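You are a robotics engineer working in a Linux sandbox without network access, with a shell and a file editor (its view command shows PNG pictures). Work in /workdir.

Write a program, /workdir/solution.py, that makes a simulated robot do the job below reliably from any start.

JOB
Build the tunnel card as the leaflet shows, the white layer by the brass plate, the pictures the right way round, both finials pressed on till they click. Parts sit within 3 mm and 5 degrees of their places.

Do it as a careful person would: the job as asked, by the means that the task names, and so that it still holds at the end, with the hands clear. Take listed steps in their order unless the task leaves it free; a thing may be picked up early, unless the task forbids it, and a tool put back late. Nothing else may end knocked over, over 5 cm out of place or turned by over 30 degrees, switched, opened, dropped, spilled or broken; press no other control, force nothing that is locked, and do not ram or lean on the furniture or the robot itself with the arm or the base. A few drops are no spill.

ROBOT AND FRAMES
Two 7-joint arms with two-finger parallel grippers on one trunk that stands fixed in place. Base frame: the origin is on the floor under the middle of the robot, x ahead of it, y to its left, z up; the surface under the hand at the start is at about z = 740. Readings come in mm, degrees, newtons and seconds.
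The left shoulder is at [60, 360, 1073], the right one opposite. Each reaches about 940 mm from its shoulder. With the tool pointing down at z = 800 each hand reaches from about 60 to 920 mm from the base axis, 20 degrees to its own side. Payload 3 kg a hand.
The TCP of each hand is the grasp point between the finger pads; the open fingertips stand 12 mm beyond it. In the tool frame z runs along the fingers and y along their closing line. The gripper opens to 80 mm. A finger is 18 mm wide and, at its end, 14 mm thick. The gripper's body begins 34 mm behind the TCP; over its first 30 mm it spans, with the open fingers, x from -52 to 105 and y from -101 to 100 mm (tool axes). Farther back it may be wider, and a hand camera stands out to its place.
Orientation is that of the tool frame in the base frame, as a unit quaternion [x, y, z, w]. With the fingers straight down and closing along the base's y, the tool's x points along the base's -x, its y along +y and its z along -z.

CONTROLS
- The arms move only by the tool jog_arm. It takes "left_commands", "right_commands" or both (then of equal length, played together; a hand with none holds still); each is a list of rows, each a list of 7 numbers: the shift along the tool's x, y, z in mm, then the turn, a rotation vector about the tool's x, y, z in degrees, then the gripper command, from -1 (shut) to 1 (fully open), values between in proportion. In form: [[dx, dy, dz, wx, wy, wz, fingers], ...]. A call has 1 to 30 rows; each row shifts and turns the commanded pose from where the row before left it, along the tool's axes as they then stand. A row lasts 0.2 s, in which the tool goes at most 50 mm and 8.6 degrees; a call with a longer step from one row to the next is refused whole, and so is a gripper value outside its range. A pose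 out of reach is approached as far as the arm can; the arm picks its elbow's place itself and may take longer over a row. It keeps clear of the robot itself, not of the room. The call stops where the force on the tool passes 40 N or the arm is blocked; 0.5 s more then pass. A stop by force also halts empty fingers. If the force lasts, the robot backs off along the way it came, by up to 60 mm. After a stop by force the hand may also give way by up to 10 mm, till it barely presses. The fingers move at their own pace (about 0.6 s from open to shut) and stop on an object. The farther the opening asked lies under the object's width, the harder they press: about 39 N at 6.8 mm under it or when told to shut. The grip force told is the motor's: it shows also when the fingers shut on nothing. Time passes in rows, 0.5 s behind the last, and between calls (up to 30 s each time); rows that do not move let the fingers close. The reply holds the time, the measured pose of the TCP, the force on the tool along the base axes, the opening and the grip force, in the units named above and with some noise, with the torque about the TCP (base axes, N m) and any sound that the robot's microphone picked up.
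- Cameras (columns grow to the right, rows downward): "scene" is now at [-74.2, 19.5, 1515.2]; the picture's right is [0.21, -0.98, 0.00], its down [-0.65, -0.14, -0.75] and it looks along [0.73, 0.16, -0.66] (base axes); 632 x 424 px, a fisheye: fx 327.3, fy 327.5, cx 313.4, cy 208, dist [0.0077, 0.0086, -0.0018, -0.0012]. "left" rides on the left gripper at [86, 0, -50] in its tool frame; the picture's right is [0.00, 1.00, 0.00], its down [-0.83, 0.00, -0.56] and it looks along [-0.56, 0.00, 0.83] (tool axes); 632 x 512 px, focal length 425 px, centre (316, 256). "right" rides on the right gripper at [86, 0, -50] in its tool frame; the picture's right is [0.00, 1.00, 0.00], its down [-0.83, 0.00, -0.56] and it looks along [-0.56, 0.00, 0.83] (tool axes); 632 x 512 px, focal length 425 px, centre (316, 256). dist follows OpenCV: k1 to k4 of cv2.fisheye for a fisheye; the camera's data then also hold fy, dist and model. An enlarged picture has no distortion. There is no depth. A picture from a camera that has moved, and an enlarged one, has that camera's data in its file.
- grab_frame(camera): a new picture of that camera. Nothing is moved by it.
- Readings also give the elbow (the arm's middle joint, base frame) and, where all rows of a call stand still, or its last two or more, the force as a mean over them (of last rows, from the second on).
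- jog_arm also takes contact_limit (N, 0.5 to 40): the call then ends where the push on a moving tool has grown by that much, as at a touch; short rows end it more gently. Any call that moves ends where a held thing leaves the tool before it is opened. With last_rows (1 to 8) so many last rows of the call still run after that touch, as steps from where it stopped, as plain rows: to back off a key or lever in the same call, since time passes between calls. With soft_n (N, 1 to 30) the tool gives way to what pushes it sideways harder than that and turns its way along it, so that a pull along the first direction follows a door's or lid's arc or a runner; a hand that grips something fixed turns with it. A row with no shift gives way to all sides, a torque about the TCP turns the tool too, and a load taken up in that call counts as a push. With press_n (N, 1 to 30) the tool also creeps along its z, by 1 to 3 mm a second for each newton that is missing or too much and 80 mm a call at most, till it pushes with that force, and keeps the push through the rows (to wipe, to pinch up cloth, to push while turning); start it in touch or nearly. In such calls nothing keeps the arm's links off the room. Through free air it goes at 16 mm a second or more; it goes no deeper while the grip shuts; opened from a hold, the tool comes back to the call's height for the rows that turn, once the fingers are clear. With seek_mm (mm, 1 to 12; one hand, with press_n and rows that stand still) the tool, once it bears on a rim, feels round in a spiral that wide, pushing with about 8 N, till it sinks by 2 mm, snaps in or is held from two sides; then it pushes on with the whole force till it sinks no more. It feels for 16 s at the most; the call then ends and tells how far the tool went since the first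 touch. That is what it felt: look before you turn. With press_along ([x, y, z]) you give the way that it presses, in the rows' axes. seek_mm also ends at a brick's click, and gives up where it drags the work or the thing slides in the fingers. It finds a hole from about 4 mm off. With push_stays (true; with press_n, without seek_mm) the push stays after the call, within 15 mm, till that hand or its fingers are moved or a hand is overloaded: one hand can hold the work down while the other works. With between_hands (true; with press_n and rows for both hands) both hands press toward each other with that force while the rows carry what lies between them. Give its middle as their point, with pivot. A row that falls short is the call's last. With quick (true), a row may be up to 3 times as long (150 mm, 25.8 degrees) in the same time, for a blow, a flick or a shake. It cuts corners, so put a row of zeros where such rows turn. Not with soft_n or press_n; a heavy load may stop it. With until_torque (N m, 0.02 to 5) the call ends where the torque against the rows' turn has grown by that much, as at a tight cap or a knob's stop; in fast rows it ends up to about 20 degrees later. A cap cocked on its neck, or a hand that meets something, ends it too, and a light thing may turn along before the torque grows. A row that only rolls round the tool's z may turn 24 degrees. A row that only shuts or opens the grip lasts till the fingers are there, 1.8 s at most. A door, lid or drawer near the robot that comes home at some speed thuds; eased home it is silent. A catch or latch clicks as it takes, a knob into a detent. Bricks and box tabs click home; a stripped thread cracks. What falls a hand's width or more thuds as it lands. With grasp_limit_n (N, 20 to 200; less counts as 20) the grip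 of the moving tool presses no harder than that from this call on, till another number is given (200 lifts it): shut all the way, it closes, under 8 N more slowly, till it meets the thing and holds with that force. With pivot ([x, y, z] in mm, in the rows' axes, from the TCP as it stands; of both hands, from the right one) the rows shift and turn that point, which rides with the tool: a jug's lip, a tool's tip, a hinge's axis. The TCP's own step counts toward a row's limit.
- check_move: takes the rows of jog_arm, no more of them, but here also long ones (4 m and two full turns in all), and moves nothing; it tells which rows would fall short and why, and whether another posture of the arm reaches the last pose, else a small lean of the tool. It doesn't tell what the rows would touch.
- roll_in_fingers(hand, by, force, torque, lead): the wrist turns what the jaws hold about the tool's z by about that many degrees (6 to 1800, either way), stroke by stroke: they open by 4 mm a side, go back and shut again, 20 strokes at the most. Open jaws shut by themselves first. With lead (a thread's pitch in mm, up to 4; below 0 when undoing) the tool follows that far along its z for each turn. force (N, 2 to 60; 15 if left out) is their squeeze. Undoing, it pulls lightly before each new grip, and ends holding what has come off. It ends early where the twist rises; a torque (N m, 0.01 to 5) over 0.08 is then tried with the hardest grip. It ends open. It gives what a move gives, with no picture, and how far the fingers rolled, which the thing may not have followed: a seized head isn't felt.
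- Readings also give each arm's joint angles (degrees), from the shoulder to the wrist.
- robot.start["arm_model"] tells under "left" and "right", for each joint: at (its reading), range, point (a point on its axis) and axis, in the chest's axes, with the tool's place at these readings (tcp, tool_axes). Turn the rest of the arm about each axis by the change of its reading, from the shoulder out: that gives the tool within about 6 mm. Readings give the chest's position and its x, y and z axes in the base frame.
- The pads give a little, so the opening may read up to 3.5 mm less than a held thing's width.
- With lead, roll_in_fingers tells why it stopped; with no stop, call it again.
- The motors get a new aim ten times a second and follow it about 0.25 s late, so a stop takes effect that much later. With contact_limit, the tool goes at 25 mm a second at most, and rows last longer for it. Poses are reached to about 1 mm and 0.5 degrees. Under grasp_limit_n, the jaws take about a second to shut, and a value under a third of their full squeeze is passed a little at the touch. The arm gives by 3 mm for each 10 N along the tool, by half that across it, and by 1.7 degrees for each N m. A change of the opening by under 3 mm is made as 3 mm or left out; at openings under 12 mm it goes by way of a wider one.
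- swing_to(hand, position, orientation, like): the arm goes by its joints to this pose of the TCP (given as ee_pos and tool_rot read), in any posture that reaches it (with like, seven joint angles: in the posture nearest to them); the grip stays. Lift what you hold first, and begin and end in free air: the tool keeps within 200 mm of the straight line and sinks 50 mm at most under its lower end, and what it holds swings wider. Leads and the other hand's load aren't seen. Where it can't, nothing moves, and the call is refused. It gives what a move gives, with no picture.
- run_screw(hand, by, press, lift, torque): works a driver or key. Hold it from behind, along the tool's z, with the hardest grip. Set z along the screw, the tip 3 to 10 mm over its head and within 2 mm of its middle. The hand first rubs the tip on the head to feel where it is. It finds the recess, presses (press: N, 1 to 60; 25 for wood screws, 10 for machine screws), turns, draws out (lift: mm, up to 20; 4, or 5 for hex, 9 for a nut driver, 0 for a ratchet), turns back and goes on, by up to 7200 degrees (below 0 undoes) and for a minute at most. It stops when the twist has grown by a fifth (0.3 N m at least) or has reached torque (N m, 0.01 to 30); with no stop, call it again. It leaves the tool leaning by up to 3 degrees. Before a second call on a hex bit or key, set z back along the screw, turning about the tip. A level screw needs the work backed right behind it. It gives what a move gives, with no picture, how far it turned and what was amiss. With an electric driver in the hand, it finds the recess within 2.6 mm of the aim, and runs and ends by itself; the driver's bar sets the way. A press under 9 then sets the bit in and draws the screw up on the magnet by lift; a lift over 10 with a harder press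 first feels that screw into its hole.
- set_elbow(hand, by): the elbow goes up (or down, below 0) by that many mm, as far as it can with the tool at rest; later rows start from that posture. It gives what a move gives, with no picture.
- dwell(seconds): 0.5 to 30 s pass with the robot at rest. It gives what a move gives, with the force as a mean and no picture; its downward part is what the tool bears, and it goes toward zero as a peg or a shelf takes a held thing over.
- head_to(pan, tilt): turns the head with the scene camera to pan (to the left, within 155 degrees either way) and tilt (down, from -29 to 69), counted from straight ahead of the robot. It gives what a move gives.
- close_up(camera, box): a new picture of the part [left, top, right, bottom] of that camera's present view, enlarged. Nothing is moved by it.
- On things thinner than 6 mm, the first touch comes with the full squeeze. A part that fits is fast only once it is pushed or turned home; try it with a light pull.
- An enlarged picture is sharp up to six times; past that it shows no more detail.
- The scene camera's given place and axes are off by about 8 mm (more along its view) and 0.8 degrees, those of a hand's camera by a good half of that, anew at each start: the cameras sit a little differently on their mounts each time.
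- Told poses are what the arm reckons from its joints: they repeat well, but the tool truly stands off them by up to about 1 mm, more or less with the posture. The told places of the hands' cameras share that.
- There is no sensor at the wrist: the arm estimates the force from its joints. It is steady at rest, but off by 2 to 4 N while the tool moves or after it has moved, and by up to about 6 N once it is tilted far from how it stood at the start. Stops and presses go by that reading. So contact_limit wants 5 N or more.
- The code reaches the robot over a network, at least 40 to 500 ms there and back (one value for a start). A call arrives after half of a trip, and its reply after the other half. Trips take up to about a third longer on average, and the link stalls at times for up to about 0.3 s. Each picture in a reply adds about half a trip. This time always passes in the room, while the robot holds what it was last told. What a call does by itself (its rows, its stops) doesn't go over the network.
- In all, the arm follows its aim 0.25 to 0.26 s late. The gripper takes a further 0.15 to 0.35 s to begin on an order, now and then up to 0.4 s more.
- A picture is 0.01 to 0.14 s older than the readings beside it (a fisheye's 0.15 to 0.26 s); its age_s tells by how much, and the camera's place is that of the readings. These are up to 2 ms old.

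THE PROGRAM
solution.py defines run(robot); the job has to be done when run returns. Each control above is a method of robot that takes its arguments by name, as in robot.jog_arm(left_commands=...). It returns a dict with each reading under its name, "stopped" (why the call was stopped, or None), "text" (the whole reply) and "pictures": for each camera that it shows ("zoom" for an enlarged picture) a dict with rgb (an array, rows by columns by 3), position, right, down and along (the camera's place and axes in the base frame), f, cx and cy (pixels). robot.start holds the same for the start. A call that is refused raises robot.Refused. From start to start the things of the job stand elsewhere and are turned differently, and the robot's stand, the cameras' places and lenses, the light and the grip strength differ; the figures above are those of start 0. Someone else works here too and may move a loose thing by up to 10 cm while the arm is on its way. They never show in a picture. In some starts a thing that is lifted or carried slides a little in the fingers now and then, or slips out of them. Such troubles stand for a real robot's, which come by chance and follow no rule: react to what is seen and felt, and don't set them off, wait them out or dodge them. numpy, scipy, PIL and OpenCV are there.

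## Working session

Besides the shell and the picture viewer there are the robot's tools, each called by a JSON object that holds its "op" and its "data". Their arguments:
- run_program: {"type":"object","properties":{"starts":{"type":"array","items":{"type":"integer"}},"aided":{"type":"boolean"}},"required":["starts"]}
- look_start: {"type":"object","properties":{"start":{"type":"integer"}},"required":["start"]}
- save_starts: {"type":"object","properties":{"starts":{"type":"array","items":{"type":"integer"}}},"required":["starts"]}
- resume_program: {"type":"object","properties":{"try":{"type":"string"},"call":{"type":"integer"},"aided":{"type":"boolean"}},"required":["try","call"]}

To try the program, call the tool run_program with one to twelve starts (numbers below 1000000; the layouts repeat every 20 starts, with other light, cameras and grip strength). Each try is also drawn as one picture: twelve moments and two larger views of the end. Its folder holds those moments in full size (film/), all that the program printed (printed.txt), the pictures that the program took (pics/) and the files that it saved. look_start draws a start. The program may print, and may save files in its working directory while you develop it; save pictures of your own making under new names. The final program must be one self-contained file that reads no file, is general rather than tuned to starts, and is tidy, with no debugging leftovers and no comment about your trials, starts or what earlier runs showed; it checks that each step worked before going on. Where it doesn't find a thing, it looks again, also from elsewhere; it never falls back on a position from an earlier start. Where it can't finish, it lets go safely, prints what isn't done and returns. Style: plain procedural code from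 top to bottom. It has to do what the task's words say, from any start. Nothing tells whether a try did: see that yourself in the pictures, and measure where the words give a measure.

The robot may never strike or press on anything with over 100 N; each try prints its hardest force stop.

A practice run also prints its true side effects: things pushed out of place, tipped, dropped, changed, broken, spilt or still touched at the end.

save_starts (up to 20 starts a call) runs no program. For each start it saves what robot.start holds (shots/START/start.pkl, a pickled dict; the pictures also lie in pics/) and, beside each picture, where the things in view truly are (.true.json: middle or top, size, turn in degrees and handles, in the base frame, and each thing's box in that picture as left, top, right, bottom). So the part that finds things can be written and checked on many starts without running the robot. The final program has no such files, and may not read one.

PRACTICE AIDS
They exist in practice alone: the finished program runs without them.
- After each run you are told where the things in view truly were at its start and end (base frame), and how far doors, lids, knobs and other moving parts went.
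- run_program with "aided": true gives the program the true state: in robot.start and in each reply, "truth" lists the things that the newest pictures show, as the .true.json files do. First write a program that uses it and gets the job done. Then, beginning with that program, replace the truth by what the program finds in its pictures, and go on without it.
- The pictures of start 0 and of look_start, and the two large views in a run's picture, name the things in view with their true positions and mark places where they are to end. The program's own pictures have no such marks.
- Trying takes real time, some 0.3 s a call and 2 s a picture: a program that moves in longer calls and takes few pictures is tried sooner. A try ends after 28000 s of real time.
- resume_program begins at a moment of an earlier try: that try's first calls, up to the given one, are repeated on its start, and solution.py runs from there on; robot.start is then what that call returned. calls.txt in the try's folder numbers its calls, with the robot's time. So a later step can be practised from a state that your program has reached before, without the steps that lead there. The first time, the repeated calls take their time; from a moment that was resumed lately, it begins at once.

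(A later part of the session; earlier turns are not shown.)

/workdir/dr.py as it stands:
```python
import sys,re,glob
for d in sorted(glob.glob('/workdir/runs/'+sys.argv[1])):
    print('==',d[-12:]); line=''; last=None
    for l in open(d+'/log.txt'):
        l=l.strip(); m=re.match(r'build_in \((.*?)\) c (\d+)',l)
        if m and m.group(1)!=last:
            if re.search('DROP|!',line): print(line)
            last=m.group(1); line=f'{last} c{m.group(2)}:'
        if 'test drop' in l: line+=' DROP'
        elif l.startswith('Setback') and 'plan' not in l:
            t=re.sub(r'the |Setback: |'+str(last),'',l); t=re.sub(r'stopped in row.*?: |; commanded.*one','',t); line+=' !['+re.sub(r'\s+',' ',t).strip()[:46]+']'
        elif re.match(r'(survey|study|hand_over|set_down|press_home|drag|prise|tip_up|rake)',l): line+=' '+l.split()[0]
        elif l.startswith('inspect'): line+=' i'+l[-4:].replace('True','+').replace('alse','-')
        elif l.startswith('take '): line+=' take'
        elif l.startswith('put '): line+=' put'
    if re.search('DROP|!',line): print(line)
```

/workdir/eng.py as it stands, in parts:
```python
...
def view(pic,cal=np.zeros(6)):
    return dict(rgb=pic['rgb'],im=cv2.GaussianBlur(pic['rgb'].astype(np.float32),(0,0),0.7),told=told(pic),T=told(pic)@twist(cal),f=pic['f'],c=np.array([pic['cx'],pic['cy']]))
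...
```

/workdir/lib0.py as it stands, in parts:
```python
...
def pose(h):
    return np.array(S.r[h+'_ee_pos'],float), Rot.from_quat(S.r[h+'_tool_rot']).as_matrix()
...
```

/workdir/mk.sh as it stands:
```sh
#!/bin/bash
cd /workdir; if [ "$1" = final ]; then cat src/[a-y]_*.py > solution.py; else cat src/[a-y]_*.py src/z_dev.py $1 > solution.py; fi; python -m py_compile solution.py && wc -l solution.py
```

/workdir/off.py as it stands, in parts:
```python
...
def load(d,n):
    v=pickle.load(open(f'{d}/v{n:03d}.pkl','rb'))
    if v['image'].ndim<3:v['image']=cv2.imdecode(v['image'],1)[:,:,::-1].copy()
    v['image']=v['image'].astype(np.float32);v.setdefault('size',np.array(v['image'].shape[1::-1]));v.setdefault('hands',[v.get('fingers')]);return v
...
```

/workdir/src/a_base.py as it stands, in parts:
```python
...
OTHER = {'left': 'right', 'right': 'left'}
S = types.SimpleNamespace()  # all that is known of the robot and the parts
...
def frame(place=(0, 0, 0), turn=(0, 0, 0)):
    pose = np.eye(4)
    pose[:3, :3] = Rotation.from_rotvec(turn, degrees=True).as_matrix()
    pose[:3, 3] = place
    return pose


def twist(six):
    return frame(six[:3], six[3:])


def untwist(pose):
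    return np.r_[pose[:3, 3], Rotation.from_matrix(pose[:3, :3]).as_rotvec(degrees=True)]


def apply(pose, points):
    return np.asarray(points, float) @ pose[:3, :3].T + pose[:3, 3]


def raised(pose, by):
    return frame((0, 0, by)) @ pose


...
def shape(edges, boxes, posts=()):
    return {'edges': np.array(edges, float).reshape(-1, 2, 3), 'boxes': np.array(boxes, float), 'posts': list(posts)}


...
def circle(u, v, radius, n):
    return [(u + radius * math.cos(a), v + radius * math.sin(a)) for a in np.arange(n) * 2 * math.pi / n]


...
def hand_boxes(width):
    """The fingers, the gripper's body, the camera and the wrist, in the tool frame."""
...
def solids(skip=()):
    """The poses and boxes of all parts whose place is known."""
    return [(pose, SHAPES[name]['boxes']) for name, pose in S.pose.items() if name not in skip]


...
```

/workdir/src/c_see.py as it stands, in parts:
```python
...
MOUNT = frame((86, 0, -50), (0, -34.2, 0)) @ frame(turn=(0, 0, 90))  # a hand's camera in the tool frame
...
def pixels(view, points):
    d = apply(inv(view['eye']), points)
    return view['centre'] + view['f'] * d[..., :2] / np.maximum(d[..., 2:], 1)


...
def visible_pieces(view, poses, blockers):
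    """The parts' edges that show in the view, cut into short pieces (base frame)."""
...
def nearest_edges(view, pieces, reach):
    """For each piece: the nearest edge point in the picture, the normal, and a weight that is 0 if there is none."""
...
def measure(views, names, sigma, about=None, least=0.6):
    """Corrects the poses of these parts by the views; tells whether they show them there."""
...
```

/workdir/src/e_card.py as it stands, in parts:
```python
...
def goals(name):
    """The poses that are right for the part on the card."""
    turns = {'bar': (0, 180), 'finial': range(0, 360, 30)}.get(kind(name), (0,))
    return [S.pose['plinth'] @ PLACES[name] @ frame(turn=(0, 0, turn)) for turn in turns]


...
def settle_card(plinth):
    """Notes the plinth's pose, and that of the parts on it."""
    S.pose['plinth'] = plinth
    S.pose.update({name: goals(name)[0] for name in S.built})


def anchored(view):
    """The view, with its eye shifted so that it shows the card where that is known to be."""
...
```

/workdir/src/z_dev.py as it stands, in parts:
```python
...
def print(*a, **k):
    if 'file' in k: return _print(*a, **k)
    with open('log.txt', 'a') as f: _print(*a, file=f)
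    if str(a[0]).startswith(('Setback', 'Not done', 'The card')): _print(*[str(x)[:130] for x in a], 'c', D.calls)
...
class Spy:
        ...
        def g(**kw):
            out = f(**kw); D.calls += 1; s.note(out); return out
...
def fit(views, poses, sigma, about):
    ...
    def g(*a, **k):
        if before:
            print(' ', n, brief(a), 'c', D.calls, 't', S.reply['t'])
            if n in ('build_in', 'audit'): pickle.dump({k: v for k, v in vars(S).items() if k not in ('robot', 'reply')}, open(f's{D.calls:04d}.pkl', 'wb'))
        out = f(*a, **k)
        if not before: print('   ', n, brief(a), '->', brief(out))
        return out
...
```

```bash
cd /workdir; python dr.py '028*' | cut -c1-330; echo; grep -n "c 83" -B14 -A3 runs/028_start210/log.txt | cut -c1-190; awk '$2>=74 && $2<=84' runs/028_start210/jog.txt | cut -c1-160; echo; grep "white" runs/028_start211/log.txt | cut -c1-170 | tail -22; echo;  grep "top bar" runs/028_start205/log.txt | cut -c1-170 | tail -18
```

```text
== 028_start205
== 028_start210
second side c62: i+ take put ![did not go in] study put
== 028_start211
first finial c284: i+ take ![is not where it was] i- survey i+ take put
== 028_start214
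second side c63: i+ take ![is no longer in fingers] i+ take put
green layer c214: i+ take put ![is not seen in its place] i+
first finial c304: i+ take ![is not where it was] i- survey i+ take put

55-    ratings (second side [ 662.9 -191.4  848.9   -0.     0.1  -91.8] (v28 v29) 0.70) -> (0.92 0.87)
56-    inspect (second side) -> True
57-    misfit (second side) -> (247.89 0.93 90.72)
58-    misfit (second side) -> (247.89 0.93 90.72)
59-  take (second side) c 67 t 163.8
60-    plan (second side) -> (right ([  0.    0.   -6.  122.  122.  -10.7] 11 30 1.67) 0)
61-    v[30] second side 0.93/[98] d [-0.   0.1  0.2  0.1 -0.1 -0.1] vs [ 0.1 -0.4  0.3] tilt 0/0 yaw -92/-92
62-  put (right second side) c 75 t 183.7
63-    v[31] plinth+ 1.00/[74] d [-0.1  0.2 -0.   0.   0.  -0.1] vs [-0.5  0.1  1.2] tilt 0/0 yaw -3/-2
64-    v[32] plinth+ 0.89/[112] d [ 1.8  0.6 -0.2  0.   0.   0. ] vs [1.3 0.6 0.9] tilt 0/0 yaw -3/-2
65-    v[31, 32] second side 0.93/[68, 113] d [ 0.2  0.6 -0.4  0.1 -0.1  0. ] vs [-1.2 -0.1  1.3] tilt 0/1 yaw 177/177
66-    v[33] plinth+ 0.98/[63] d [ 0.   0.2  0.   0.   0.  -0. ] vs [-0.5  0.3  1.2] tilt 0/0 yaw -3/-2
67-    v[34] plinth+ 0.91/[124] d [ 1.8  0.4 -0.2  0.   0.   0.1] vs [1.3 0.6 1. ] tilt 0/0 yaw -3/-2
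68-    v[33, 34] second side 0.96/[68, 89] d [-0.3 -0.2 -0.4  0.   0.  -0.1] vs [-1.1 -0.4  1.2] tilt 0/0 yaw 177/177
69:    [stopped] stopped in row 7 (right hand): the force on the tool changed by as much as was asked; the commanded pose now lies on the row's line, as far along as t t 199.0 c 83
70-Setback: the second side did not go in
71-  build_in (second side) c 84 t 200.2
72-  study (right second side) c 84 t 200.2
right 74 4 [ 663.1 -191.3  843.5 -179.2    3.1   15.5] [ -29.   51.   52.   99.  -40.   62. -140.] 145 [ 0.8 -0.4  1.7] 10.7 None
right 75 5 [ 663.2 -192.1  868.5 -179.2    3.1   15.5] [ -31.   49.   54.   99.  -39.   65. -140.] 145 [-0.1  0.5 -0.9] 10.7 None
right 76 20 [ 746.2   42.   879.1 -119.1  124.5   10. ] [  8.  63.  37.  60. -28.  60. -49.] 31 [-1.   0.4 -0.3] 10.7 None
left 77 15 [467.5  90.3 991.2  15.5 153.4  -3.8] [ -5. -13.  41. 153.  -7.  14.  31.] 386 [ 0.9  1.1 -0.6] 80.0 None
right 80 5 [ 746.4   42.7  857.6 -119.2  124.8   10.6] [  8.  65.  37.  59. -28.  60. -49.] 29 [-0.8  0.3  0.9] 10.7 None
right 83 10 [ 747.    42.7  851.8 -118.8  125.3   10.7] [  9.  66.  36.  58. -28.  59. -49.] 28 [-0.9  0.1  0.2] 10.7 stopped in row 7 (right hand): the force o
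right 84 2 [ 747.2   42.5  851.9 -118.7  125.3   10.7] [  9.  66.  36.  58. -28.  59. -49.] 28 [-1.2  0.3  0.7] 10.7 None

  cand white layer False [1, 2, 3, 4, 5, 6, 7, 8] | 0.84 vs [-0.3  0.9 -0.4] tilt 2/3 yaw -83/-84 | 0.77 vs [ 121.6 -722.1    0.2] tilt 0/3 yaw -91/-84 | 0.56 vs [  96.4 
  build_in (white layer) c 226 t 565.4
    v[94, 95] white layer 0.86/[128, 88] d [-0.5  2.3 -0.1  3.5  0.1  1.5] vs [-0.  -0.3 -0.4] tilt 6/6 yaw -81/-82
    v[94, 95] white layer 0.86/[128, 88] d [ 0.5 -2.3 -0.1 -3.5 -0.1  1.5] vs [-0.  -0.3 -0.4] tilt 6/6 yaw 99/-82
    ratings (white layer [698.8 268.1 832.4   4.8  -4.1 -81.3] (v94 v95) 0.70) -> (0.96 0.88)
    inspect (white layer) -> True
    misfit (white layer) -> (249.05 -12.59 161.72)
    misfit (white layer) -> (249.05 -12.59 161.72)
  take (white layer) c 231 t 581.1
    plan (white layer) -> (left ([  0.   0.  -3. 180.   0.   0.] 3 30 0.00) 0)
    v[96] white layer 0.92/[95] d [-0.3  0.9 -0.2  0.2 -0.1  0. ] vs [ 1.   0.1 -0.5] tilt 6/6 yaw -81/-82
  put (left white layer) c 238 t 601.0
    v[97, 98] white layer 0.84/[27, 55] d [ 0.4 -0.4  0.2 -0.6 -0.4 -0.3] vs [-1.1 -0.2 -0.5] tilt 1/1 yaw 81/80
    v[99, 100] white layer 0.91/[27, 55] d [ 0.5  0.1 -0.1 -0.   0.1  0.1] vs [-1.3 -0.1 -0.7] tilt 0/1 yaw 80/80
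    v[101, 102] white layer 0.90/[18, 33] d [-1.1 -0.  -0.5  0.  -0.  -0.1] vs [-0.5 -1.1  0.2] tilt 0/1 yaw 81/80
    misfit (white layer) -> (1.71 18.83 0.16)
    misfit (white layer) -> (1.71 18.83 0.16)
    v[103, 104] white layer 0.91/[26, 39] d [-0.1 -0.2  0.1 -0.1  0.5 -0. ] vs [-0.8  0.1  0.4] tilt 0/0 yaw 80/80
    misfit (white layer) -> (0.35 0.06 0.50)

    v[105, 106] top bar 0.95/[124, 126] d [-0.  -0.4  0.4 -0.   0.1 -0.2] vs [-1.1  0.3  0. ] tilt 0/0 yaw 87/-92
    ratings (top bar [ 549.9 -196.7  763.    -0.1   -0.1  -92.6] (v105 v106) 0.70) -> (0.99 0.95)
    inspect (top bar) -> True
    misfit (top bar) -> (254.09 -90.24 1.87)
    misfit (top bar) -> (254.09 -90.24 1.87)
  take (top bar) c 251 t 536.2
    plan (top bar) -> (right ([  0.   0.   4. 180.   0.   0.] 20 40 0.00) 0)
    v[107] top bar 0.99/[111] d [ 0.2 -0.3  0.2 -0.  -0.   0.1] vs [-1.4  0.1  0.2] tilt 0/0 yaw -93/-92
  put (right top bar) c 259 t 553.8
    v[108, 109] top bar 0.96/[82, 48] d [-0.2  0.3 -0.1 -0.  -0.2 -0. ] vs [-1.6  0.1  0.5] tilt 1/1 yaw -91/-91
    v[110, 111] top bar 0.98/[82, 46] d [ 0.4  0.1 -0.3  0.   0.1  0. ] vs [-0.7 -0.2  0.1] tilt 0/0 yaw -91/-91
    v[112, 113] top bar 0.94/[80, 45] d [ 0.1 -0.2  0.1  0.  -0.2  0. ] vs [-0.9 -0.8  0.6] tilt 0/0 yaw -91/-91
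    misfit (top bar) -> (0.38 0.61 0.20)
    misfit (top bar) -> (0.38 0.61 0.20)
    v[114, 115] top bar 0.98/[105, 82] d [-0.5 -0.2  0.1  0.1 -0.1 -0.1] vs [-0.8  0.   0. ] tilt 0/0 yaw -91/-91
    misfit (top bar) -> (0.11 0.14 0.12)
    v[138, 139, 140] top bar 0.95/[79, 76, 88] d [-0.1 -0.2  0.   0.1  0.1 -0.1] vs [0.5 0.1 0.5] tilt 0/0 yaw -91/-91
    misfit (top bar) -> (0.19 0.01 0.16)
```

```bash
cd /workdir; grep -n "not where it was" -B9 -A1 runs/028_start211/log.txt runs/028_start214/log.txt -h | cut -c1-200; grep "cand.*finial" runs/028_start21[14]/log.txt | cut -c1-260; grep -n "not seen in its place" -B8 runs/028_start214/log.txt | cut -c1-180
```

```text
264-    v[118, 119] first finial 0.72/[30, 28] d [0.4 0.5 0.1 0.  0.  0. ] vs [0.1 0.8 0. ] tilt 0/0 yaw 0/-90
265-    v[118, 119] first finial 0.51/[35, 34] d [ 0.6 -0.6  2.9  0.   0.   0. ] vs [ 0.3  0.9 -3. ] tilt 180/0 yaw 0/-90
266-    ratings (first finial [ 600.1 -114.2  764.3    0.     0.     0. ] (v118 v119) 0.70) -> (1.00 1.00)
267-    inspect (first finial) -> True
268-    misfit (first finial) -> (136.99 -105.06 0.00)
269-    misfit (first finial) -> (136.99 -105.06 0.00)
270-  take (first finial) c 289 t 713.2
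271-    plan (first finial) -> (right ([   0.     0.    -0.5  127.3 -127.3    0. ] 16 28 0.00) 0)
272-    v[120] first finial 0.00/[30] d [0. 0. 0. 0. 0. 0.] vs [ 0.1 48.8  0. ] tilt 0/0 yaw 0/-90
273:Setback: the first finial is not where it was
274-  build_in (first finial) c 292 t 722.2
--
315-    v[127, 128] first finial 1.00/[30, 28] d [0.3 0.4 0.8 0.  0.  0. ] vs [ 0.7  0.3 -0.2] tilt 0/0 yaw 0/-93
316-    v[127, 128] first finial 0.46/[35, 34] d [ 0.3 -0.4  1.7  0.   0.   0. ] vs [ 0.7  0.4 -2.7] tilt 180/0 yaw 0/-93
317-    ratings (first finial [ 655.7 -229.7  764.     0.     0.     0. ] (v127 v128) 0.70) -> (1.00 1.00)
318-    inspect (first finial) -> True
319-    misfit (first finial) -> (191.75 -105.40 0.00)
320-    misfit (first finial) -> (191.75 -105.40 0.00)
321-  take (first finial) c 309 t 592.4
322-    plan (first finial) -> (right ([  0.    0.   -0.5 127.3 127.3   0. ] 16 28 0.00) 0)
323-    v[129] first finial 0.00/[30] d [0. 0. 0. 0. 0. 0.] vs [ -2.3 -47.7  -0.2] tilt 0/0 yaw 0/-93
324:Setback: the first finial is not where it was
325-  build_in (first finial) c 312 t 598.0
runs/028_start211/log.txt:  cand first finial False [1, 2, 3, 4, 5, 6, 7, 8] | 0.81 vs [-0.3  0.3 -0.1] tilt 0/0 yaw 146/-90 | 0.77 vs [-0.8  0.4 -0.1] tilt 0/0 yaw 140/-90 | 0.40 vs [ -61.1 -116.3   -0.2] tilt 0/0 yaw 88/-90
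runs/028_start211/log.txt:  cand second finial False [1, 2, 3, 4, 5, 6, 7, 8] | 0.77 vs [-0.8  0.3 -0.1] tilt 0/0 yaw 118/-90 | 0.38 vs [  58.2 -262.9   -3.2] tilt 0/0 yaw 167/-90 | 0.35 vs [  39.1 -275.2   -3.3] tilt 0/0 yaw 170/-90
runs/028_start211/log.txt:  cand first finial False [123, 124, 125, 126, 127, 128, 129, 130] | 0.76 vs [-0.7  0.6  0.8] tilt 0/0 yaw -128/-96 | 0.25 vs [  37.  -177.2   -5.4] tilt 180/0 yaw -26/-90 | 0.24 vs [  36.5 -241.9    3. ] tilt 180/0 yaw 155/-96
runs/028_start211/log.txt:  cand first finial True [123, 124, 125, 126, 127, 128, 129, 130] | 0.73 vs [ 28.8 230.8  42.4] tilt 87/0 yaw 80/-96 | 0.67 vs [-0.8  0.6  0.6] tilt 90/0 yaw -77/-96 | 0.53 vs [ 32.3 245.   30.4] tilt 89/0 yaw -101/-96
runs/028_start214/log.txt:  cand first finial False [1, 2, 3, 4, 5, 6, 7, 8] | 0.96 vs [ 0.4 -0.  -1.1] tilt 0/0 yaw -99/-93 | 0.95 vs [ 0.2 -0.1 -1. ] tilt 0/0 yaw -104/-93 | 0.48 vs [ -50.2 -271.    -2.3] tilt 180/0 yaw -122/-93
runs/028_start214/log.txt:  cand second finial False [1, 2, 3, 4, 5, 6, 7, 8] | 0.97 vs [ 0.3 -0.1 -1.1] tilt 0/0 yaw -100/-93 | 0.48 vs [ -65.3 -149.7   -3.9] tilt 0/0 yaw 82/-93 | 0.35 vs [  29.9 -209.2   -3.3] tilt 0/0 yaw -129/-93
runs/028_start214/log.txt:  cand first finial False [132, 133, 134, 135, 136, 137, 138, 139] | 0.98 vs [-0.2  0.2 -0.3] tilt 0/0 yaw -94/-82 | 0.24 vs [  8.7 -13.   -5.5] tilt 180/0 yaw -82/-82 | 0.04 vs [ -6.3 -23.1 -10. ] tilt 0/0 yaw -100/-82
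runs/028_start214/log.txt:  cand first finial True [132, 133, 134, 135, 136, 137, 138, 139] | 0.79 vs [-0.4 -0.  -1. ] tilt 90/0 yaw -144/-82 | 0.46 vs [-3.3  4.7 13.1] tilt 110/0 yaw -79/-82 | 0.40 vs [-106.6  148.4   31.3] tilt 59/0 yaw -21/-93
227-    v[97] plinth++++++ 0.79/[302] d [ 2.1  0.7  0.3  0.  -0.1  0.1] vs [ 0.7 -0.6  1.9] tilt 0/0 yaw 179/180
228-    v[96, 97] green layer 0.77/[28, 15] d [ 2.6  0.1  0.3 -0.  -1.3  0. ] vs [ 1.7 -1.  -0. ] tilt 1/0 yaw 179/179
229-    misfit (green layer) -> (0.71 16.30 1.20)
230-    misfit (green layer) -> (0.71 16.30 1.20)
231-    v[98] plinth++++++ 0.91/[477] d [ 2.9 -0.3 -0.1  0.   0.   0.1] vs [-0.1  0.3  1.6] tilt 0/0 yaw 179/180
232-    v[99] plinth++++++ 0.87/[339] d [-0.4  0.5  0.   0.  -0.1 -0.3] vs [ 0.3 -0.2  1.6] tilt 0/0 yaw 179/180
233-    v[98, 99] green layer 1.00/[46, 20] d [ 0.1 -0.5 -0.3 -0.2 -0.   0.3] vs [ 2.8 -0.4  0.3] tilt 0/0 yaw 179/179
234-    misfit (green layer) -> (2.86 -0.28 0.26)
235:Setback: the green layer is not seen in its place
```

```bash
cd /workdir; cat > pm2.py <<'E'
import sys,glob,cv2,numpy as np,os
r,cols,sc=sys.argv[1],int(sys.argv[2]),float(sys.argv[3])
F=sorted(glob.glob(f'runs/{r}/pics/*.png'),key=lambda f:int(os.path.basename(f).split('_')[0]));ims=[]
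for i in map(int,sys.argv[4].split(',')):
    im=cv2.resize(cv2.imread(F[i])[::-1,::-1].copy(),(int(632*sc),int(512*sc)),interpolation=cv2.INTER_AREA);cv2.putText(im,f'{i} {os.path.basename(F[i])[:4]}',(4,16),0,0.5,(0,255,255),1);ims.append(im)
while len(ims)%cols: ims.append(0*ims[0])
cv2.imwrite('v/m.png',np.vstack([np.hstack(ims[i:i+cols]) for i in range(0,len(ims),cols)]))
E
python pm2.py 027_start211 3 0.85 103,104,105,106,114,115,130,131,140
```

```text
(no output)
```

View /workdir/v/m.png

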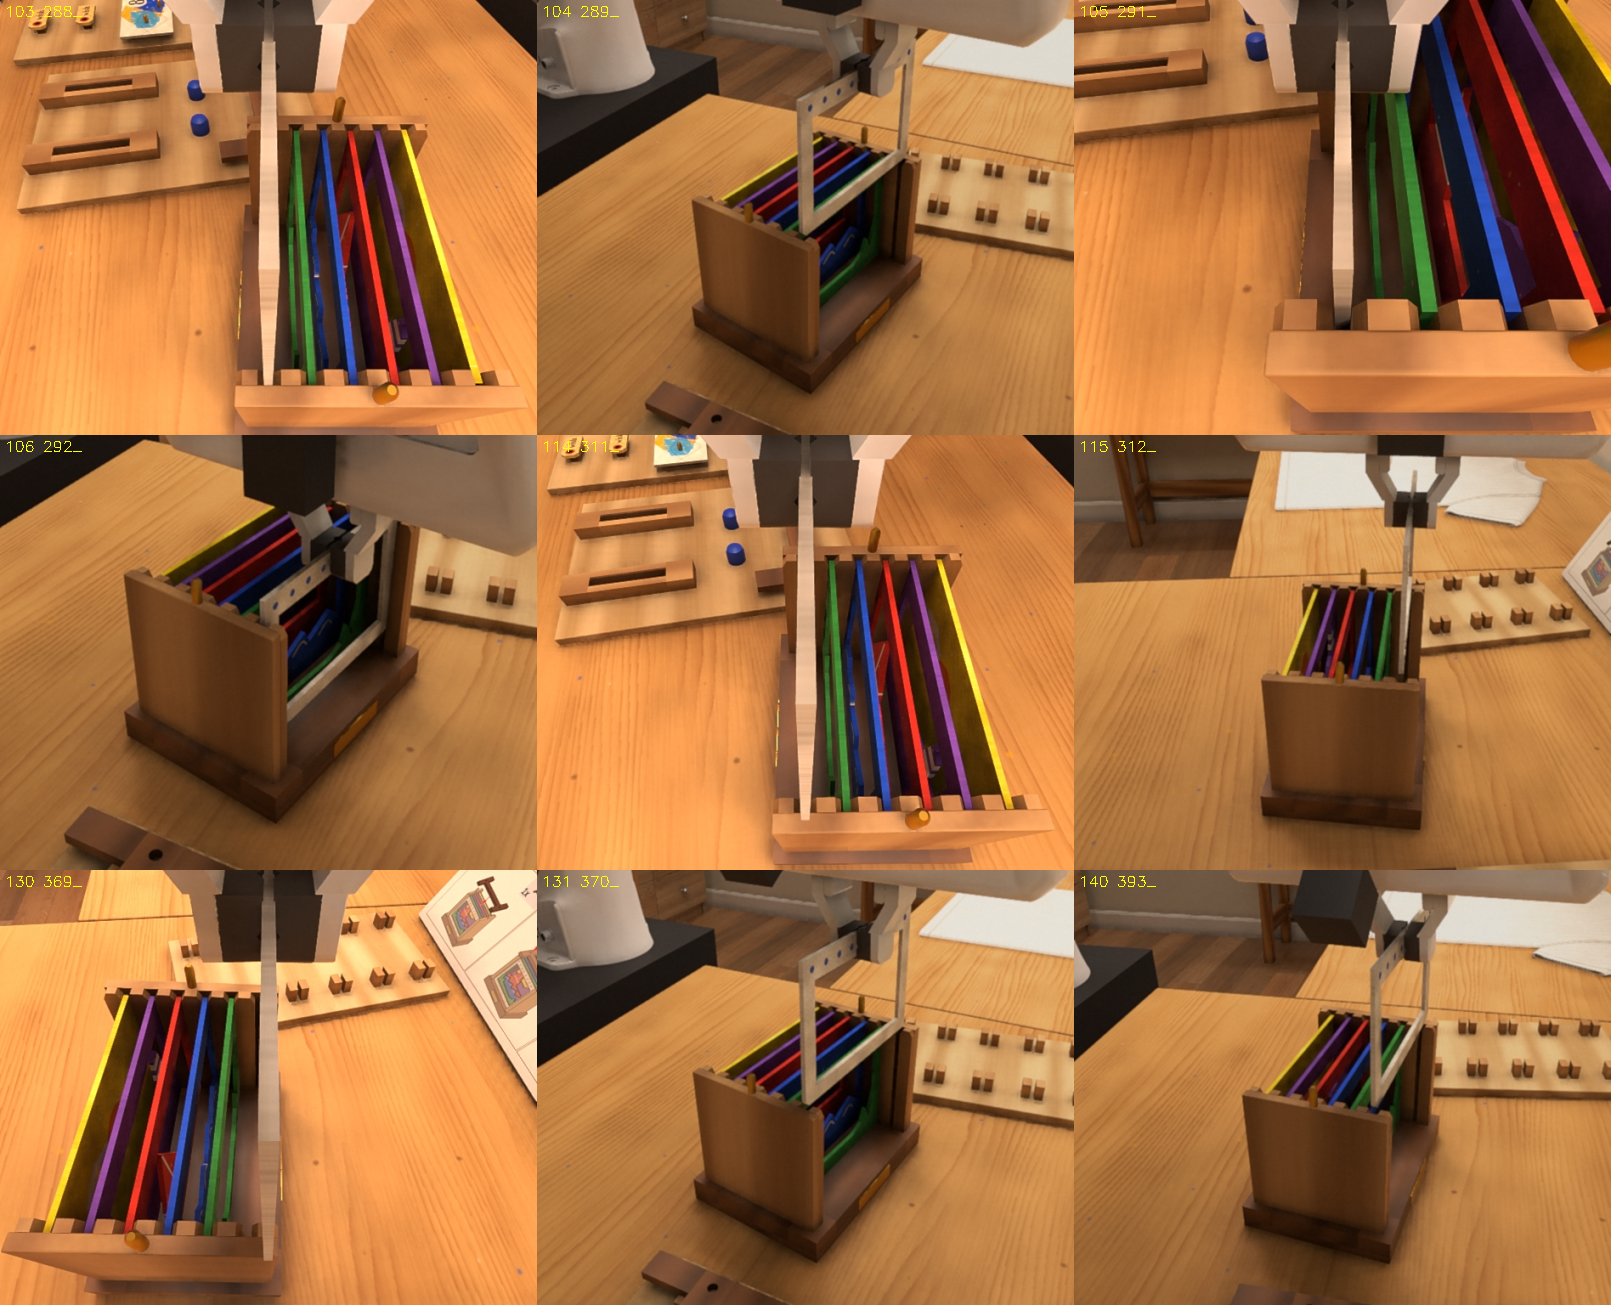

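```bash
cd /workdir; ./mk.sh final; cat off.py; ls runs/028_start211/s0*; cat > raw.py <<'E'
from off import *
import glob,os,json
def files(r): return sorted(glob.glob(f'runs/{r}/pics/*.png'),key=lambda f:int(os.path.basename(f).split('_')[0]))
def rawview(f,hand):
    j=json.load(open(f[:-3]+'json'));rgb=cv2.imread(f)[:,:,::-1]
    told=frame(j['position']);told[:3,:3]=Rotation.from_matrix(np.column_stack([j['right'],j['down'],j['along']])).as_matrix()
    return {'hand':hand,'told':told,'eye':told@S.mount_error[hand],'f':j['f'],'centre':np.array([j['cx'],j['cy']]),'size':np.array(rgb.shape[1::-1]),'image':cv2.GaussianBlur(rgb.astype(np.float32),(0,0),0.7),'tool':told@inv(MOUNT)}
def pair(F,i,hand,w):
    a,b=rawview(F[i],hand),rawview(F[i+1],OTHER[hand])
    a['hands']=[(a['tool'],hand_boxes(w)[:5]),(b['tool'],hand_boxes(80))];b['hands']=[(b['tool'],hand_boxes(80)[:5]),(a['tool'],hand_boxes(w))]
    return a,b
def overlay(view,poses):
    im=np.clip(view['image'],0,255).astype(np.uint8)[:,:,::-1].copy()
    pieces=visible_pieces(view,poses,solids(skip=poses))
    pts,nn,w=nearest_edges(view,pieces,3);uv=pixels(view,pieces).mean(1);ok=(w>0)&(abs(((pts-uv)*nn).sum(1))<1.5)
    for p,o in zip(uv,ok): cv2.circle(im,(int(p[0]),int(p[1])),2,(0,255,0) if o else (255,0,255),-1)
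    return im[::-1,::-1]
E
cat > t35.py <<'E'
from raw import *
vars(S).update(pickle.load(open('runs/028_start211/s0226.pkl','rb')))
F=files('027_start211');name='white layer';ims=[]
for i,hand in ((101,'left'),(103,'left'),(105,'left'),(110,'left'),(112,'left'),(114,'left'),(126,'left'),(128,'left'),(130,'left'),(135,'left'),(137,'left'),(139,'left')):
    a,b=pair(F,i,hand,3)
    S.pose[name]=raised(goals(name)[0],a['tool'][2,3]+3-goals(name)[0][2,3])
    for k in range(2): ok=measure([a],S.built,(2,2,.4,.1,.1,1.5),least=.6)
    b=anchored(b);g=goals(name)[0];start=raised(g,a['tool'][2,3]+3-g[2,3]);res=[]
    for dx in (-6,-3,0,3,6):
      for dz in (-3,0,3):
        p=start@frame((dx,0,dz));m,sh=fit([a,b],{name:p},np.multiply((1,.3,1,.3,1.2,.3),1.5),a['tool']);p=m@p
        res.append((round(sh,2),*untwist(inv(start)@p).round(1),apply(inv(start)@p,(0,0,-84))[0].round(1)))
    u={}
    for r in sorted(res,reverse=True): u.setdefault((round(r[1]/1.5),round(r[3]/1.5),round(r[5]/1.5)),[]).append(r)
    print(i,'tool',untwist(inv(g)@a['tool']).round(1),'plinth',untwist(S.pose['plinth']).round(1))
    for k,v in list(u.items())[:4]: print('    ',len(v),np.array(v[0]))
E
python t35.py
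```

```text
1551 solution.py
import pickle,importlib,sys,numpy as np,cv2
import solution as s
from solution import *
np.set_printoptions(precision=2,suppress=True,linewidth=200)
def V(run,n):
    import glob
    v=pickle.load(open(glob.glob(f'/workdir/runs/{run:03d}_*/v{n:03d}.pkl')[0],'rb'));v['image']=v['image'].astype(np.float32);S.pose=dict(v['poses']);return v
def overlay(v,poses):
    im=np.clip(v['image'],0,255).astype(np.uint8)[:,:,::-1].copy();pieces=visible_pieces(v,poses,solids(skip=poses))
    if len(pieces):
        pts,nn,w=nearest_edges(v,pieces,3);uv=pixels(v,pieces).mean(1);ok=(w>0)&(abs(((pts-uv)*nn).sum(1))<1.5)
        for p,o in zip(uv,ok): cv2.circle(im,(int(p[0]),int(p[1])),2,(0,255,0) if o else (255,0,255),-1)
    return im
import glob,time
def load(d,n):
    v=pickle.load(open(f'{d}/v{n:03d}.pkl','rb'))
    if v['image'].ndim<3:v['image']=cv2.imdecode(v['image'],1)[:,:,::-1].copy()
    v['image']=v['image'].astype(np.float32);v.setdefault('size',np.array(v['image'].shape[1::-1]));v.setdefault('hands',[v.get('fingers')]);return v
def calibrated(d,ns):
    cal={}
    for n in range(13,40):
        try:v=load(d,n)
        except: break
        cal[v['hand']]=inv(v['told'])@v['eye']
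    vs=[load(d,n) for n in ns]
    for v in vs:v['eye']=v['told']@cal[v['hand']]
    return vs
exec(open('/workdir/src/z_dev.py').read().split('def truth_pose')[1].split('def from_truth')[0].join(['def truth_pose','']))
def truths(ts):
    P={}
    for t in ts:
        n=mine(t)
        if n in('side','finial'):n=('second ' if 'first '+n in P else 'first ')+n
        if n:P[n]=truth_pose(t)
    return P
def surveyed(k):
    d=glob.glob(f'/workdir/runs/01[23]_start{k}')[0];cal,pl,ts=pickle.load(open(d+'/cal.pkl','rb'))
    vs=[load(d,n) for n in range(1,17)]
    for v in vs:v['eye']=v['told']@cal[v['hand']]
    return vs,truths(ts),pl
KS=[k for k in range(20,40) if k!=30]
S.rng=np.random.default_rng(0)
runs/028_start211/s0036.pkl
runs/028_start211/s0063.pkl
runs/028_start211/s0090.pkl
runs/028_start211/s0118.pkl
runs/028_start211/s0145.pkl
runs/028_start211/s0172.pkl
runs/028_start211/s0199.pkl
runs/028_start211/s0226.pkl
runs/028_start211/s0253.pkl
runs/028_start211/s0284.pkl
runs/028_start211/s0292.pkl
runs/028_start211/s0342.pkl
runs/028_start211/s0349.pkl
runs/028_start211/s0376.pkl
101 tool [   1.    -1.   107.6 -179.8    0.4    0.1] plinth [535.1  61.1 759.8   0.   -0.2  80.2]
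     1 [ 0.94 -0.7   0.5  -2.2   0.1   0.2   0.5  -0.9 ]
     7 [ 0.93 -0.7   0.4  -2.3   0.1   0.2   0.5  -1.  ]
     5 [ 0.93 -0.8   0.4  -2.1   0.    0.4   0.6  -1.3 ]
     2 [ 0.9 -0.9  0.4 -2.3  0.1  0.4  0.6 -1.4]
103 tool [   1.8   -1.7   88.3 -179.9    1.2   -0.7] plinth [535.1  60.9 759.6  -0.   -0.2  80.3]
     3 [ 0.92  1.3  -0.1  -3.1   0.1   0.3  -0.2   0.9 ]
     7 [ 0.87  0.1  -0.2  -2.3  -0.1  -0.1   0.    0.2 ]
     5 [ 0.87  0.   -0.3  -2.2  -0.1  -0.    0.1   0.1 ]
105 tool [  -1.4   -1.5   16.  -179.8    1.1   -0.6] plinth [535.6  64.2 759.7  -0.1  -0.3  80.2]
     2 [ 0.94  0.4  -0.1  -2.6   0.2   0.2  -0.1   0.1 ]
     1 [ 0.9  0.5 -0.1 -2.2  0.1  0.3 -0.  -0. ]
     1 [ 0.89 -3.7  -0.1  -2.8   0.4   0.8  -0.   -4.9 ]
     2 [ 0.86  1.4  -0.1  -2.5   0.3   0.6  -0.    0.5 ]
110 tool [   4.5   -1.3  108.4 -179.2    0.1   -0.6] plinth [535.6  60.7 759.7  -0.1  -0.3  80.1]
     2 [ 0.97  2.2   0.2  -2.7   0.6   0.4   0.8   1.6 ]
     2 [ 0.96  1.8   0.3  -2.8   0.6   1.    0.8   0.4 ]
     3 [ 0.94  2.5   0.2  -1.7   0.6   0.6   0.9   1.6 ]
     1 [ 0.92  4.1   0.3  -3.8   0.6   0.5   0.8   3.3 ]
112 tool [   2.8   -1.2   89.4 -179.9    1.7   -2.1] plinth [535.5  60.6 759.7  -0.1  -0.3  80.1]
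     1 [ 0.96 -2.7   0.4  -5.8  -0.1  -4.4  -0.3   3.8 ]
     1 [ 0.92  0.4   0.3  -2.   -0.1   0.6  -0.2  -0.5 ]
     1 [ 0.92  0.    0.3  -3.3  -0.1   0.1  -0.2  -0.1 ]
     2 [ 0.91  3.    0.3  -3.2  -0.1  -0.1  -0.2   3.1 ]
114 tool [  2.7  -1.2  89.3 180.   -1.7   2.9] plinth [535.4  60.8 759.7  -0.1  -0.3  80.1]
     1 [ 0.94 -2.6   0.4  -5.8  -0.2  -4.8  -0.2   4.4 ]
     3 [ 0.92  0.3   0.3  -1.8  -0.2   0.3  -0.1  -0.1 ]
     1 [ 0.92 -0.3   0.4  -6.5  -0.1  -2.7  -0.3   3.7 ]
     1 [ 0.91  2.6   0.3  -3.5  -0.2  -0.8  -0.2   3.8 ]
126 tool [  0.1   0.1 106.9   1.9 179.9  -0.5] plinth [540.   61.4 759.5  -0.1  -0.2  82.2]
     5 [ 0.88  0.   -0.7  -1.   -0.1   0.7  -0.2  -0.9 ]
     1 [ 0.88 -0.1  -0.7  -0.8  -0.1   0.8  -0.3  -1.3 ]
     4 [ 0.88 -0.1  -0.8  -0.7  -0.1   0.7  -0.3  -1.2 ]
     5 [ 0.88 -0.3  -0.8  -0.6  -0.2   0.8  -0.3  -1.4 ]
128 tool [  -7.1   -4.9   93.5    0.3 -179.3    1.5] plinth [539.7  61.2 759.8  -0.1  -0.1  82.2]
     3 [ 0.79  0.8  -0.4  -7.8  -0.4  -0.2  -0.2   1.  ]
     1 [ 0.76  0.5  -0.4  -7.7  -0.4  -0.3  -0.2   0.9 ]
     1 [ 0.72 -0.1  -0.4  -7.4  -0.4  -0.8  -0.2   1.  ]
     1 [ 0.71  1.3  -0.7  -3.7  -0.2   0.6  -0.1   0.4 ]
130 tool [  -7.8   -3.5   93.4    0.3 -179.2    2.2] plinth [539.7  61.2 759.9  -0.1  -0.1  82.2]
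     1 [ 0.71 -1.3  -0.6  -6.9   0.1  -0.2   0.2  -1.  ]
     1 [ 0.69 -3.5  -1.5  -5.2   0.5  -1.    0.9  -2.1 ]
     2 [ 0.68 -4.1  -1.5  -4.8   0.4  -1.3   0.9  -2.1 ]
     2 [ 0.67  0.2  -0.2  -7.5  -0.1   0.8   0.1  -1.  ]
135 tool [ -4.3  -3.5 110.6  -0.7 171.   -2.3] plinth [540.2  61.1 759.8  -0.1  -0.1  82.1]
     1 [ 0.72  7.8  -1.1  -0.2  -0.1  -0.1   1.5   8.  ]
     1 [ 0.7  6.8 -1.1  1.5 -0.  -1.2  1.5  8.5]
     1 [ 0.65  5.5  -0.2  -4.2   0.1  -0.5   0.3   6.1 ]
     1 [ 0.65 -4.5  -1.4  -2.    0.1  -1.8   1.4  -1.9 ]
137 tool [-11.8  -2.1  94.2   1.3 170.5  -2.6] plinth [540.2  61.3 759.9  -0.1  -0.1  82.2]
     1 [ 0.73 -1.5  -0.   -2.6  -0.   -0.6   0.1  -0.6 ]
     1 [ 0.71  0.8  -0.1  -3.4   0.1  -0.1   0.    0.9 ]
     1 [ 0.7 -0.1 -0.1 -2.8  0.  -0.   0.1 -0.1]
     1 [ 0.69  7.   -0.    5.    0.   -1.9   0.1   9.8 ]
139 tool [-11.9  -2.1  95.2   2.1 169.1  -1.9] plinth [539.8  61.3 759.8  -0.2  -0.   82.2]
     1 [ 0.73  3.7  -0.4   3.3   0.9   0.2  -0.5   3.4 ]
     2 [ 0.73 -0.7  -0.1  -3.1   0.4  -1.5  -0.4   1.5 ]
     1 [ 0.66 -1.3  -0.1  -2.    0.2  -1.2  -0.3   0.5 ]
     1 [ 0.65  1.4  -0.1  -1.1   0.3   0.6  -0.3   0.5 ]
```

```bash
cd /workdir; cat > t36.py <<'E'
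from raw import *
vars(S).update(pickle.load(open('runs/028_start211/s0226.pkl','rb')))
F=files('027_start211');name='white layer';ims=[]
settle_card(frame((539.5,61.3,760),(0,0,82.2)))
hold=None
for i,slack in ((126,4),(128,1.5),(130,1.5)):
    a,b=pair(F,i,'left',3)
    if hold is None: hold=inv(a['tool'])@raised(goals(name)[0],109)
    S.pose[name]=a['tool']@hold
    for dx,dy in ((0,0),(2,0),(-2,0),(0,2),(0,-2)):
        P={n:frame((dx,dy,0))@S.pose[n] for n in S.built};m,sh=fit([a],P,(2,2,.4,.1,.1,1.5),P['plinth']);print('   pl',sh,untwist(m@P['plinth']))
    measure([a],S.built,(2,2,.4,.1,.1,1.5),least=.6)
    b2=anchored(b);print('anch',untwist(inv(b['eye'])@b2['eye']));b=b2
    m,sh=fit([a,b],{name:S.pose[name]},np.multiply((1,.3,1,.3,1.2,.3),slack),a['tool']);S.pose[name]=m@S.pose[name];hold=inv(a['tool'])@S.pose[name]
    print(i,sh,'vs goal',untwist(inv(goals(name)[0])@S.pose[name]),'hold',untwist(hold))
    ims.append(np.hstack([overlay(v,{name:S.pose[name],**{n:S.pose[n] for n in S.built}}) for v in (a,b)]))
cv2.imwrite('v/m.png',np.vstack(ims[:2]))
E
python t36.py
```

```text
   pl 0.9056179775280899 [539.83  61.07 759.89  -0.01   0.02  82.17]
   pl 0.903370786516854 [539.84  61.07 759.91  -0.01   0.01  82.17]
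   pl 0.9101123595505618 [539.81  61.07 759.88  -0.01   0.02  82.17]
   pl 0.903370786516854 [539.83  61.14 759.87  -0.01   0.01  82.17]
   pl 0.9101123595505618 [539.82  61.   759.92  -0.02   0.02  82.17]
anch [-5.27 -0.77 -1.28 -0.04  0.74 -0.47]
126 0.8809523809523809 vs goal [ -0.23  -0.7  109.31  -0.27   0.65  -0.44] hold [   0.23   -1.33   -2.61   -1.17 -179.08    0.35]
   pl 0.9090909090909091 [539.56  61.03 759.91  -0.03   0.03  82.15]
   pl 0.9113082039911308 [539.57  61.03 759.92  -0.03   0.02  82.15]
   pl 0.9068736141906873 [539.54  61.04 759.89  -0.02   0.03  82.15]
   pl 0.9090909090909091 [539.55  61.06 759.89  -0.02   0.03  82.15]
   pl 0.9113082039911308 [539.56  61.   759.92  -0.03   0.03  82.15]
anch [-5.15 -0.81 -1.28 -0.05  0.76 -0.47]
128 0.9294117647058824 vs goal [-7.34 -5.81 95.93 -0.86  1.54  0.95] hold [   0.21   -1.31   -2.49   -1.14 -179.09    0.33]
   pl 0.9090909090909091 [539.57  61.05 759.96  -0.04   0.04  82.17]
   pl 0.9113082039911308 [539.59  61.05 759.97  -0.04   0.04  82.17]
   pl 0.9135254988913526 [539.55  61.05 759.94  -0.03   0.05  82.17]
   pl 0.9068736141906873 [539.57  61.09 759.94  -0.03   0.04  82.17]
   pl 0.9066666666666666 [539.57  61.01 759.97  -0.04   0.05  82.17]
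anch [-5.23 -0.76 -1.25 -0.05  0.76 -0.48]
130 0.8823529411764706 vs goal [-8.19 -4.53 96.13 -1.39  1.77  0.94] hold [   0.35   -1.32   -2.7    -1.15 -178.96    0.23]
```

View /workdir/v/m.png

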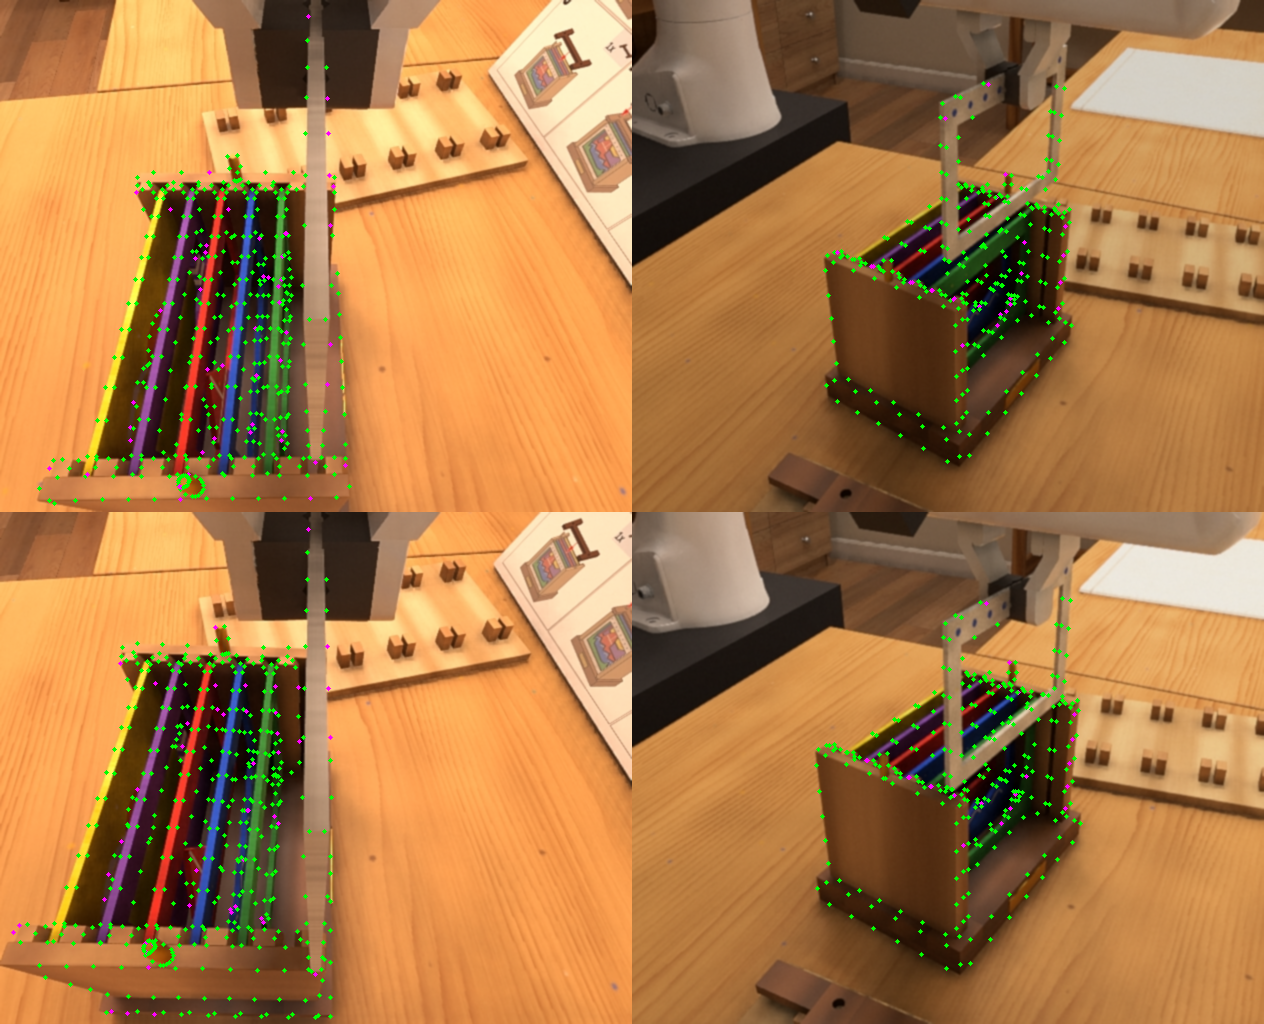

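```bash
cd /workdir; cat > t37.py <<'E'
from raw import *
vars(S).update(pickle.load(open('runs/028_start211/s0226.pkl','rb')))
F=files('027_start211');name='white layer';ims=[]
P0=frame((539.8,61.1,760),(0,0,82.2));settle_card(P0)
a,b=pair(F,126,'left',3);hold0=inv(a['tool'])@raised(goals(name)[0],109);rng=np.random.default_rng(1)
for k in range(24):
    d=rng.normal(size=3)*(1.5,1.5,.5);settle_card(frame((d[0],d[1],0))@P0@frame(turn=(0,0,d[2])))
    e=rng.normal(size=6)*(2,1,2,1,1.5,1);S.pose[name]=a['tool']@twist(e)@hold0
    ok=measure([a],S.built,(2,2,.4,.1,.1,1.5),least=.6);b2=anchored(b)
    m,sh=fit([a,b2],{name:S.pose[name]},np.multiply((1,.3,1,.3,1.2,.3),4),a['tool']);p=m@S.pose[name]
    print(d.round(1),e.round(1),'pl',untwist(inv(P0)@S.pose['plinth'])[[0,1,5]].round(1),'%.2f'%sh,untwist(inv(goals(name)[0])@p).round(1))
E
python t37.py
```

```text
[0.5 1.2 0.2] [-2.6  0.9  0.9 -0.5  0.9  0.4] pl [-0. -0. -0.] 0.87 [ -0.2  -0.7 109.2  -0.2   0.6  -0.4]
[0.4 0.  0.3] [-1.5 -0.2 -1.   0.6  0.1 -0.3] pl [-0. -0. -0.] 0.86 [ -0.3  -0.7 109.4  -0.4   0.7  -0.4]
[-1.2 -0.4  0. ] [-0.6  1.3  2.  -2.7 -2.8 -0.2] pl [-0.1 -0.  -0. ] 0.76 [  4.4   2.3 104.    1.4  -1.   -0.5]
[-0.6  0.3  0.1] [ 4.2 -1.1 -0.8  2.   1.   0.7] pl [-0. -0. -0.] 0.86 [ -0.4  -0.7 109.5  -0.4   0.8  -0.5]
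[-0.8 -2.5  0.1] [ 0.2 -1.2 -1.4 -0.1 -1.4 -0.1] pl [-0.1 -0.  -0. ] 0.88 [ -0.2  -0.7 109.3  -0.3   0.8  -0.4]
[ 0.1  0.1 -0.3] [ 1.2  0.9  0.6 -0.8  1.1 -0.5] pl [-0. -0. -0.] 0.87 [ -0.2  -0.7 109.2  -0.2   0.6  -0.4]
[ 1.3 -1.6  0.5] [-0.  -1.2 -0.6  0.1  0.4 -1. ] pl [-0.1 -0.1 -0. ] 0.88 [ -0.3  -0.7 109.3  -0.3   0.8  -0.4]
[-1.7  0.3 -0.2] [ 0.5  0.8 -3.3  0.3  1.8 -0.3] pl [-0. -0. -0.] 0.88 [ -0.2  -0.7 109.3  -0.3   0.7  -0.4]
[-1.2  1.1  0.1] [ 1.8 -0.3 -3.  -0.1 -0.7  0.8] pl [ 0. -0. -0.] 0.88 [ -0.3  -0.7 109.4  -0.3   0.6  -0.5]
[ 0.3 -2.4 -0.6] [ 1.8  0.7 -1.3 -0.   0.7  0.5] pl [-0.1 -0.1 -0.1] 0.89 [ -0.2  -0.7 109.2  -0.3   0.8  -0.4]
[ 1.3  0.4 -0. ] [-0.5  1.1 -4.5 -0.1  0.  -1.4] pl [-0. -0. -0.] 0.87 [ -0.3  -0.7 109.4  -0.3   0.7  -0.4]
[ 0.5 -1.   0.4] [-0.3  0.7  2.4  0.4 -1.3 -1.5] pl [-0.1 -0.  -0. ] 0.73 [  5.    2.4 103.9   1.2  -0.3  -0.4]
[ 2.6 -0.2 -0.3] [ 0.3 -0.2  1.7  0.   0.  -0.7] pl [-0.  -0.1 -0. ] 0.87 [ -0.2  -0.7 109.3  -0.3   0.7  -0.4]
[ 0.7 -1.6  0.3] [ 3.  -1.5 -4.9  0.6  3.8 -1. ] pl [-0.1 -0.  -0. ] 0.78 [ -1.2  -0.8 108.7   0.1  -0.7  -0.7]
[-1.9  0.9 -0.4] [-1.  -0.3  1.1 -0.4  0.4 -0.2] pl [-0. -0. -0.] 0.87 [ -0.2  -0.7 109.2  -0.2   0.7  -0.4]
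[-1.3 -0.5 -0.5] [ 0.  -1.1 -2.2  1.5 -0.1 -0.1] pl [-0.1 -0.  -0. ] 0.87 [ -0.4  -0.7 109.5  -0.4   0.8  -0.4]
[ 0.8 -0.6 -0.1] [ 0.9  0.3 -2.3  0.8 -0.9 -1.1] pl [-0. -0. -0.] 0.87 [ -0.2  -0.7 109.3  -0.3   0.7  -0.4]
[-1.4 -0.6  0.8] [-2.4  0.2 -4.3 -0.   1.3 -0.2] pl [-0. -0. -0.] 0.87 [ -0.3  -0.7 109.3  -0.3   0.7  -0.4]
[-0.9  0.3  0.4] [ 1.3  2.   0.4 -0.6 -0.2 -0.1] pl [-0. -0. -0.] 0.77 [  4.2   2.3 104.    1.3  -0.8  -0.4]
[ 0.2 -0.   0.1] [-3.3  0.8 -1.1 -1.2  1.   1.3] pl [-0. -0. -0.] 0.74 [  4.3   2.3 104.2   1.4  -1.2  -0.5]
[ 0.7  0.2 -0.5] [ 5.7  0.9 -2.3 -0.8  0.1 -1.6] pl [-0. -0. -0.] 0.88 [ -0.2  -0.7 109.3  -0.3   0.7  -0.4]
[ 0.3 -0.7  0.6] [ 1.9 -2.7  0.1 -1.6  1.7  0.2] pl [-0. -0. -0.] 0.90 [ -0.4  -0.8 109.4  -0.3   0.8  -0.4]
[ 0.8 -1.6  0.9] [ 4.  -1.1  0.7 -0.7 -0.  -1.3] pl [-0.1 -0.1 -0. ] 0.87 [ -0.2  -0.7 109.2  -0.2   0.7  -0.4]
[ 2.8 -1.5 -0.1] [ 1.  -0.6 -0.5 -0.6 -0.2 -1.2] pl [-0.1 -0.1 -0. ] 0.87 [ -0.4  -0.7 109.4  -0.4   0.8  -0.4]
```

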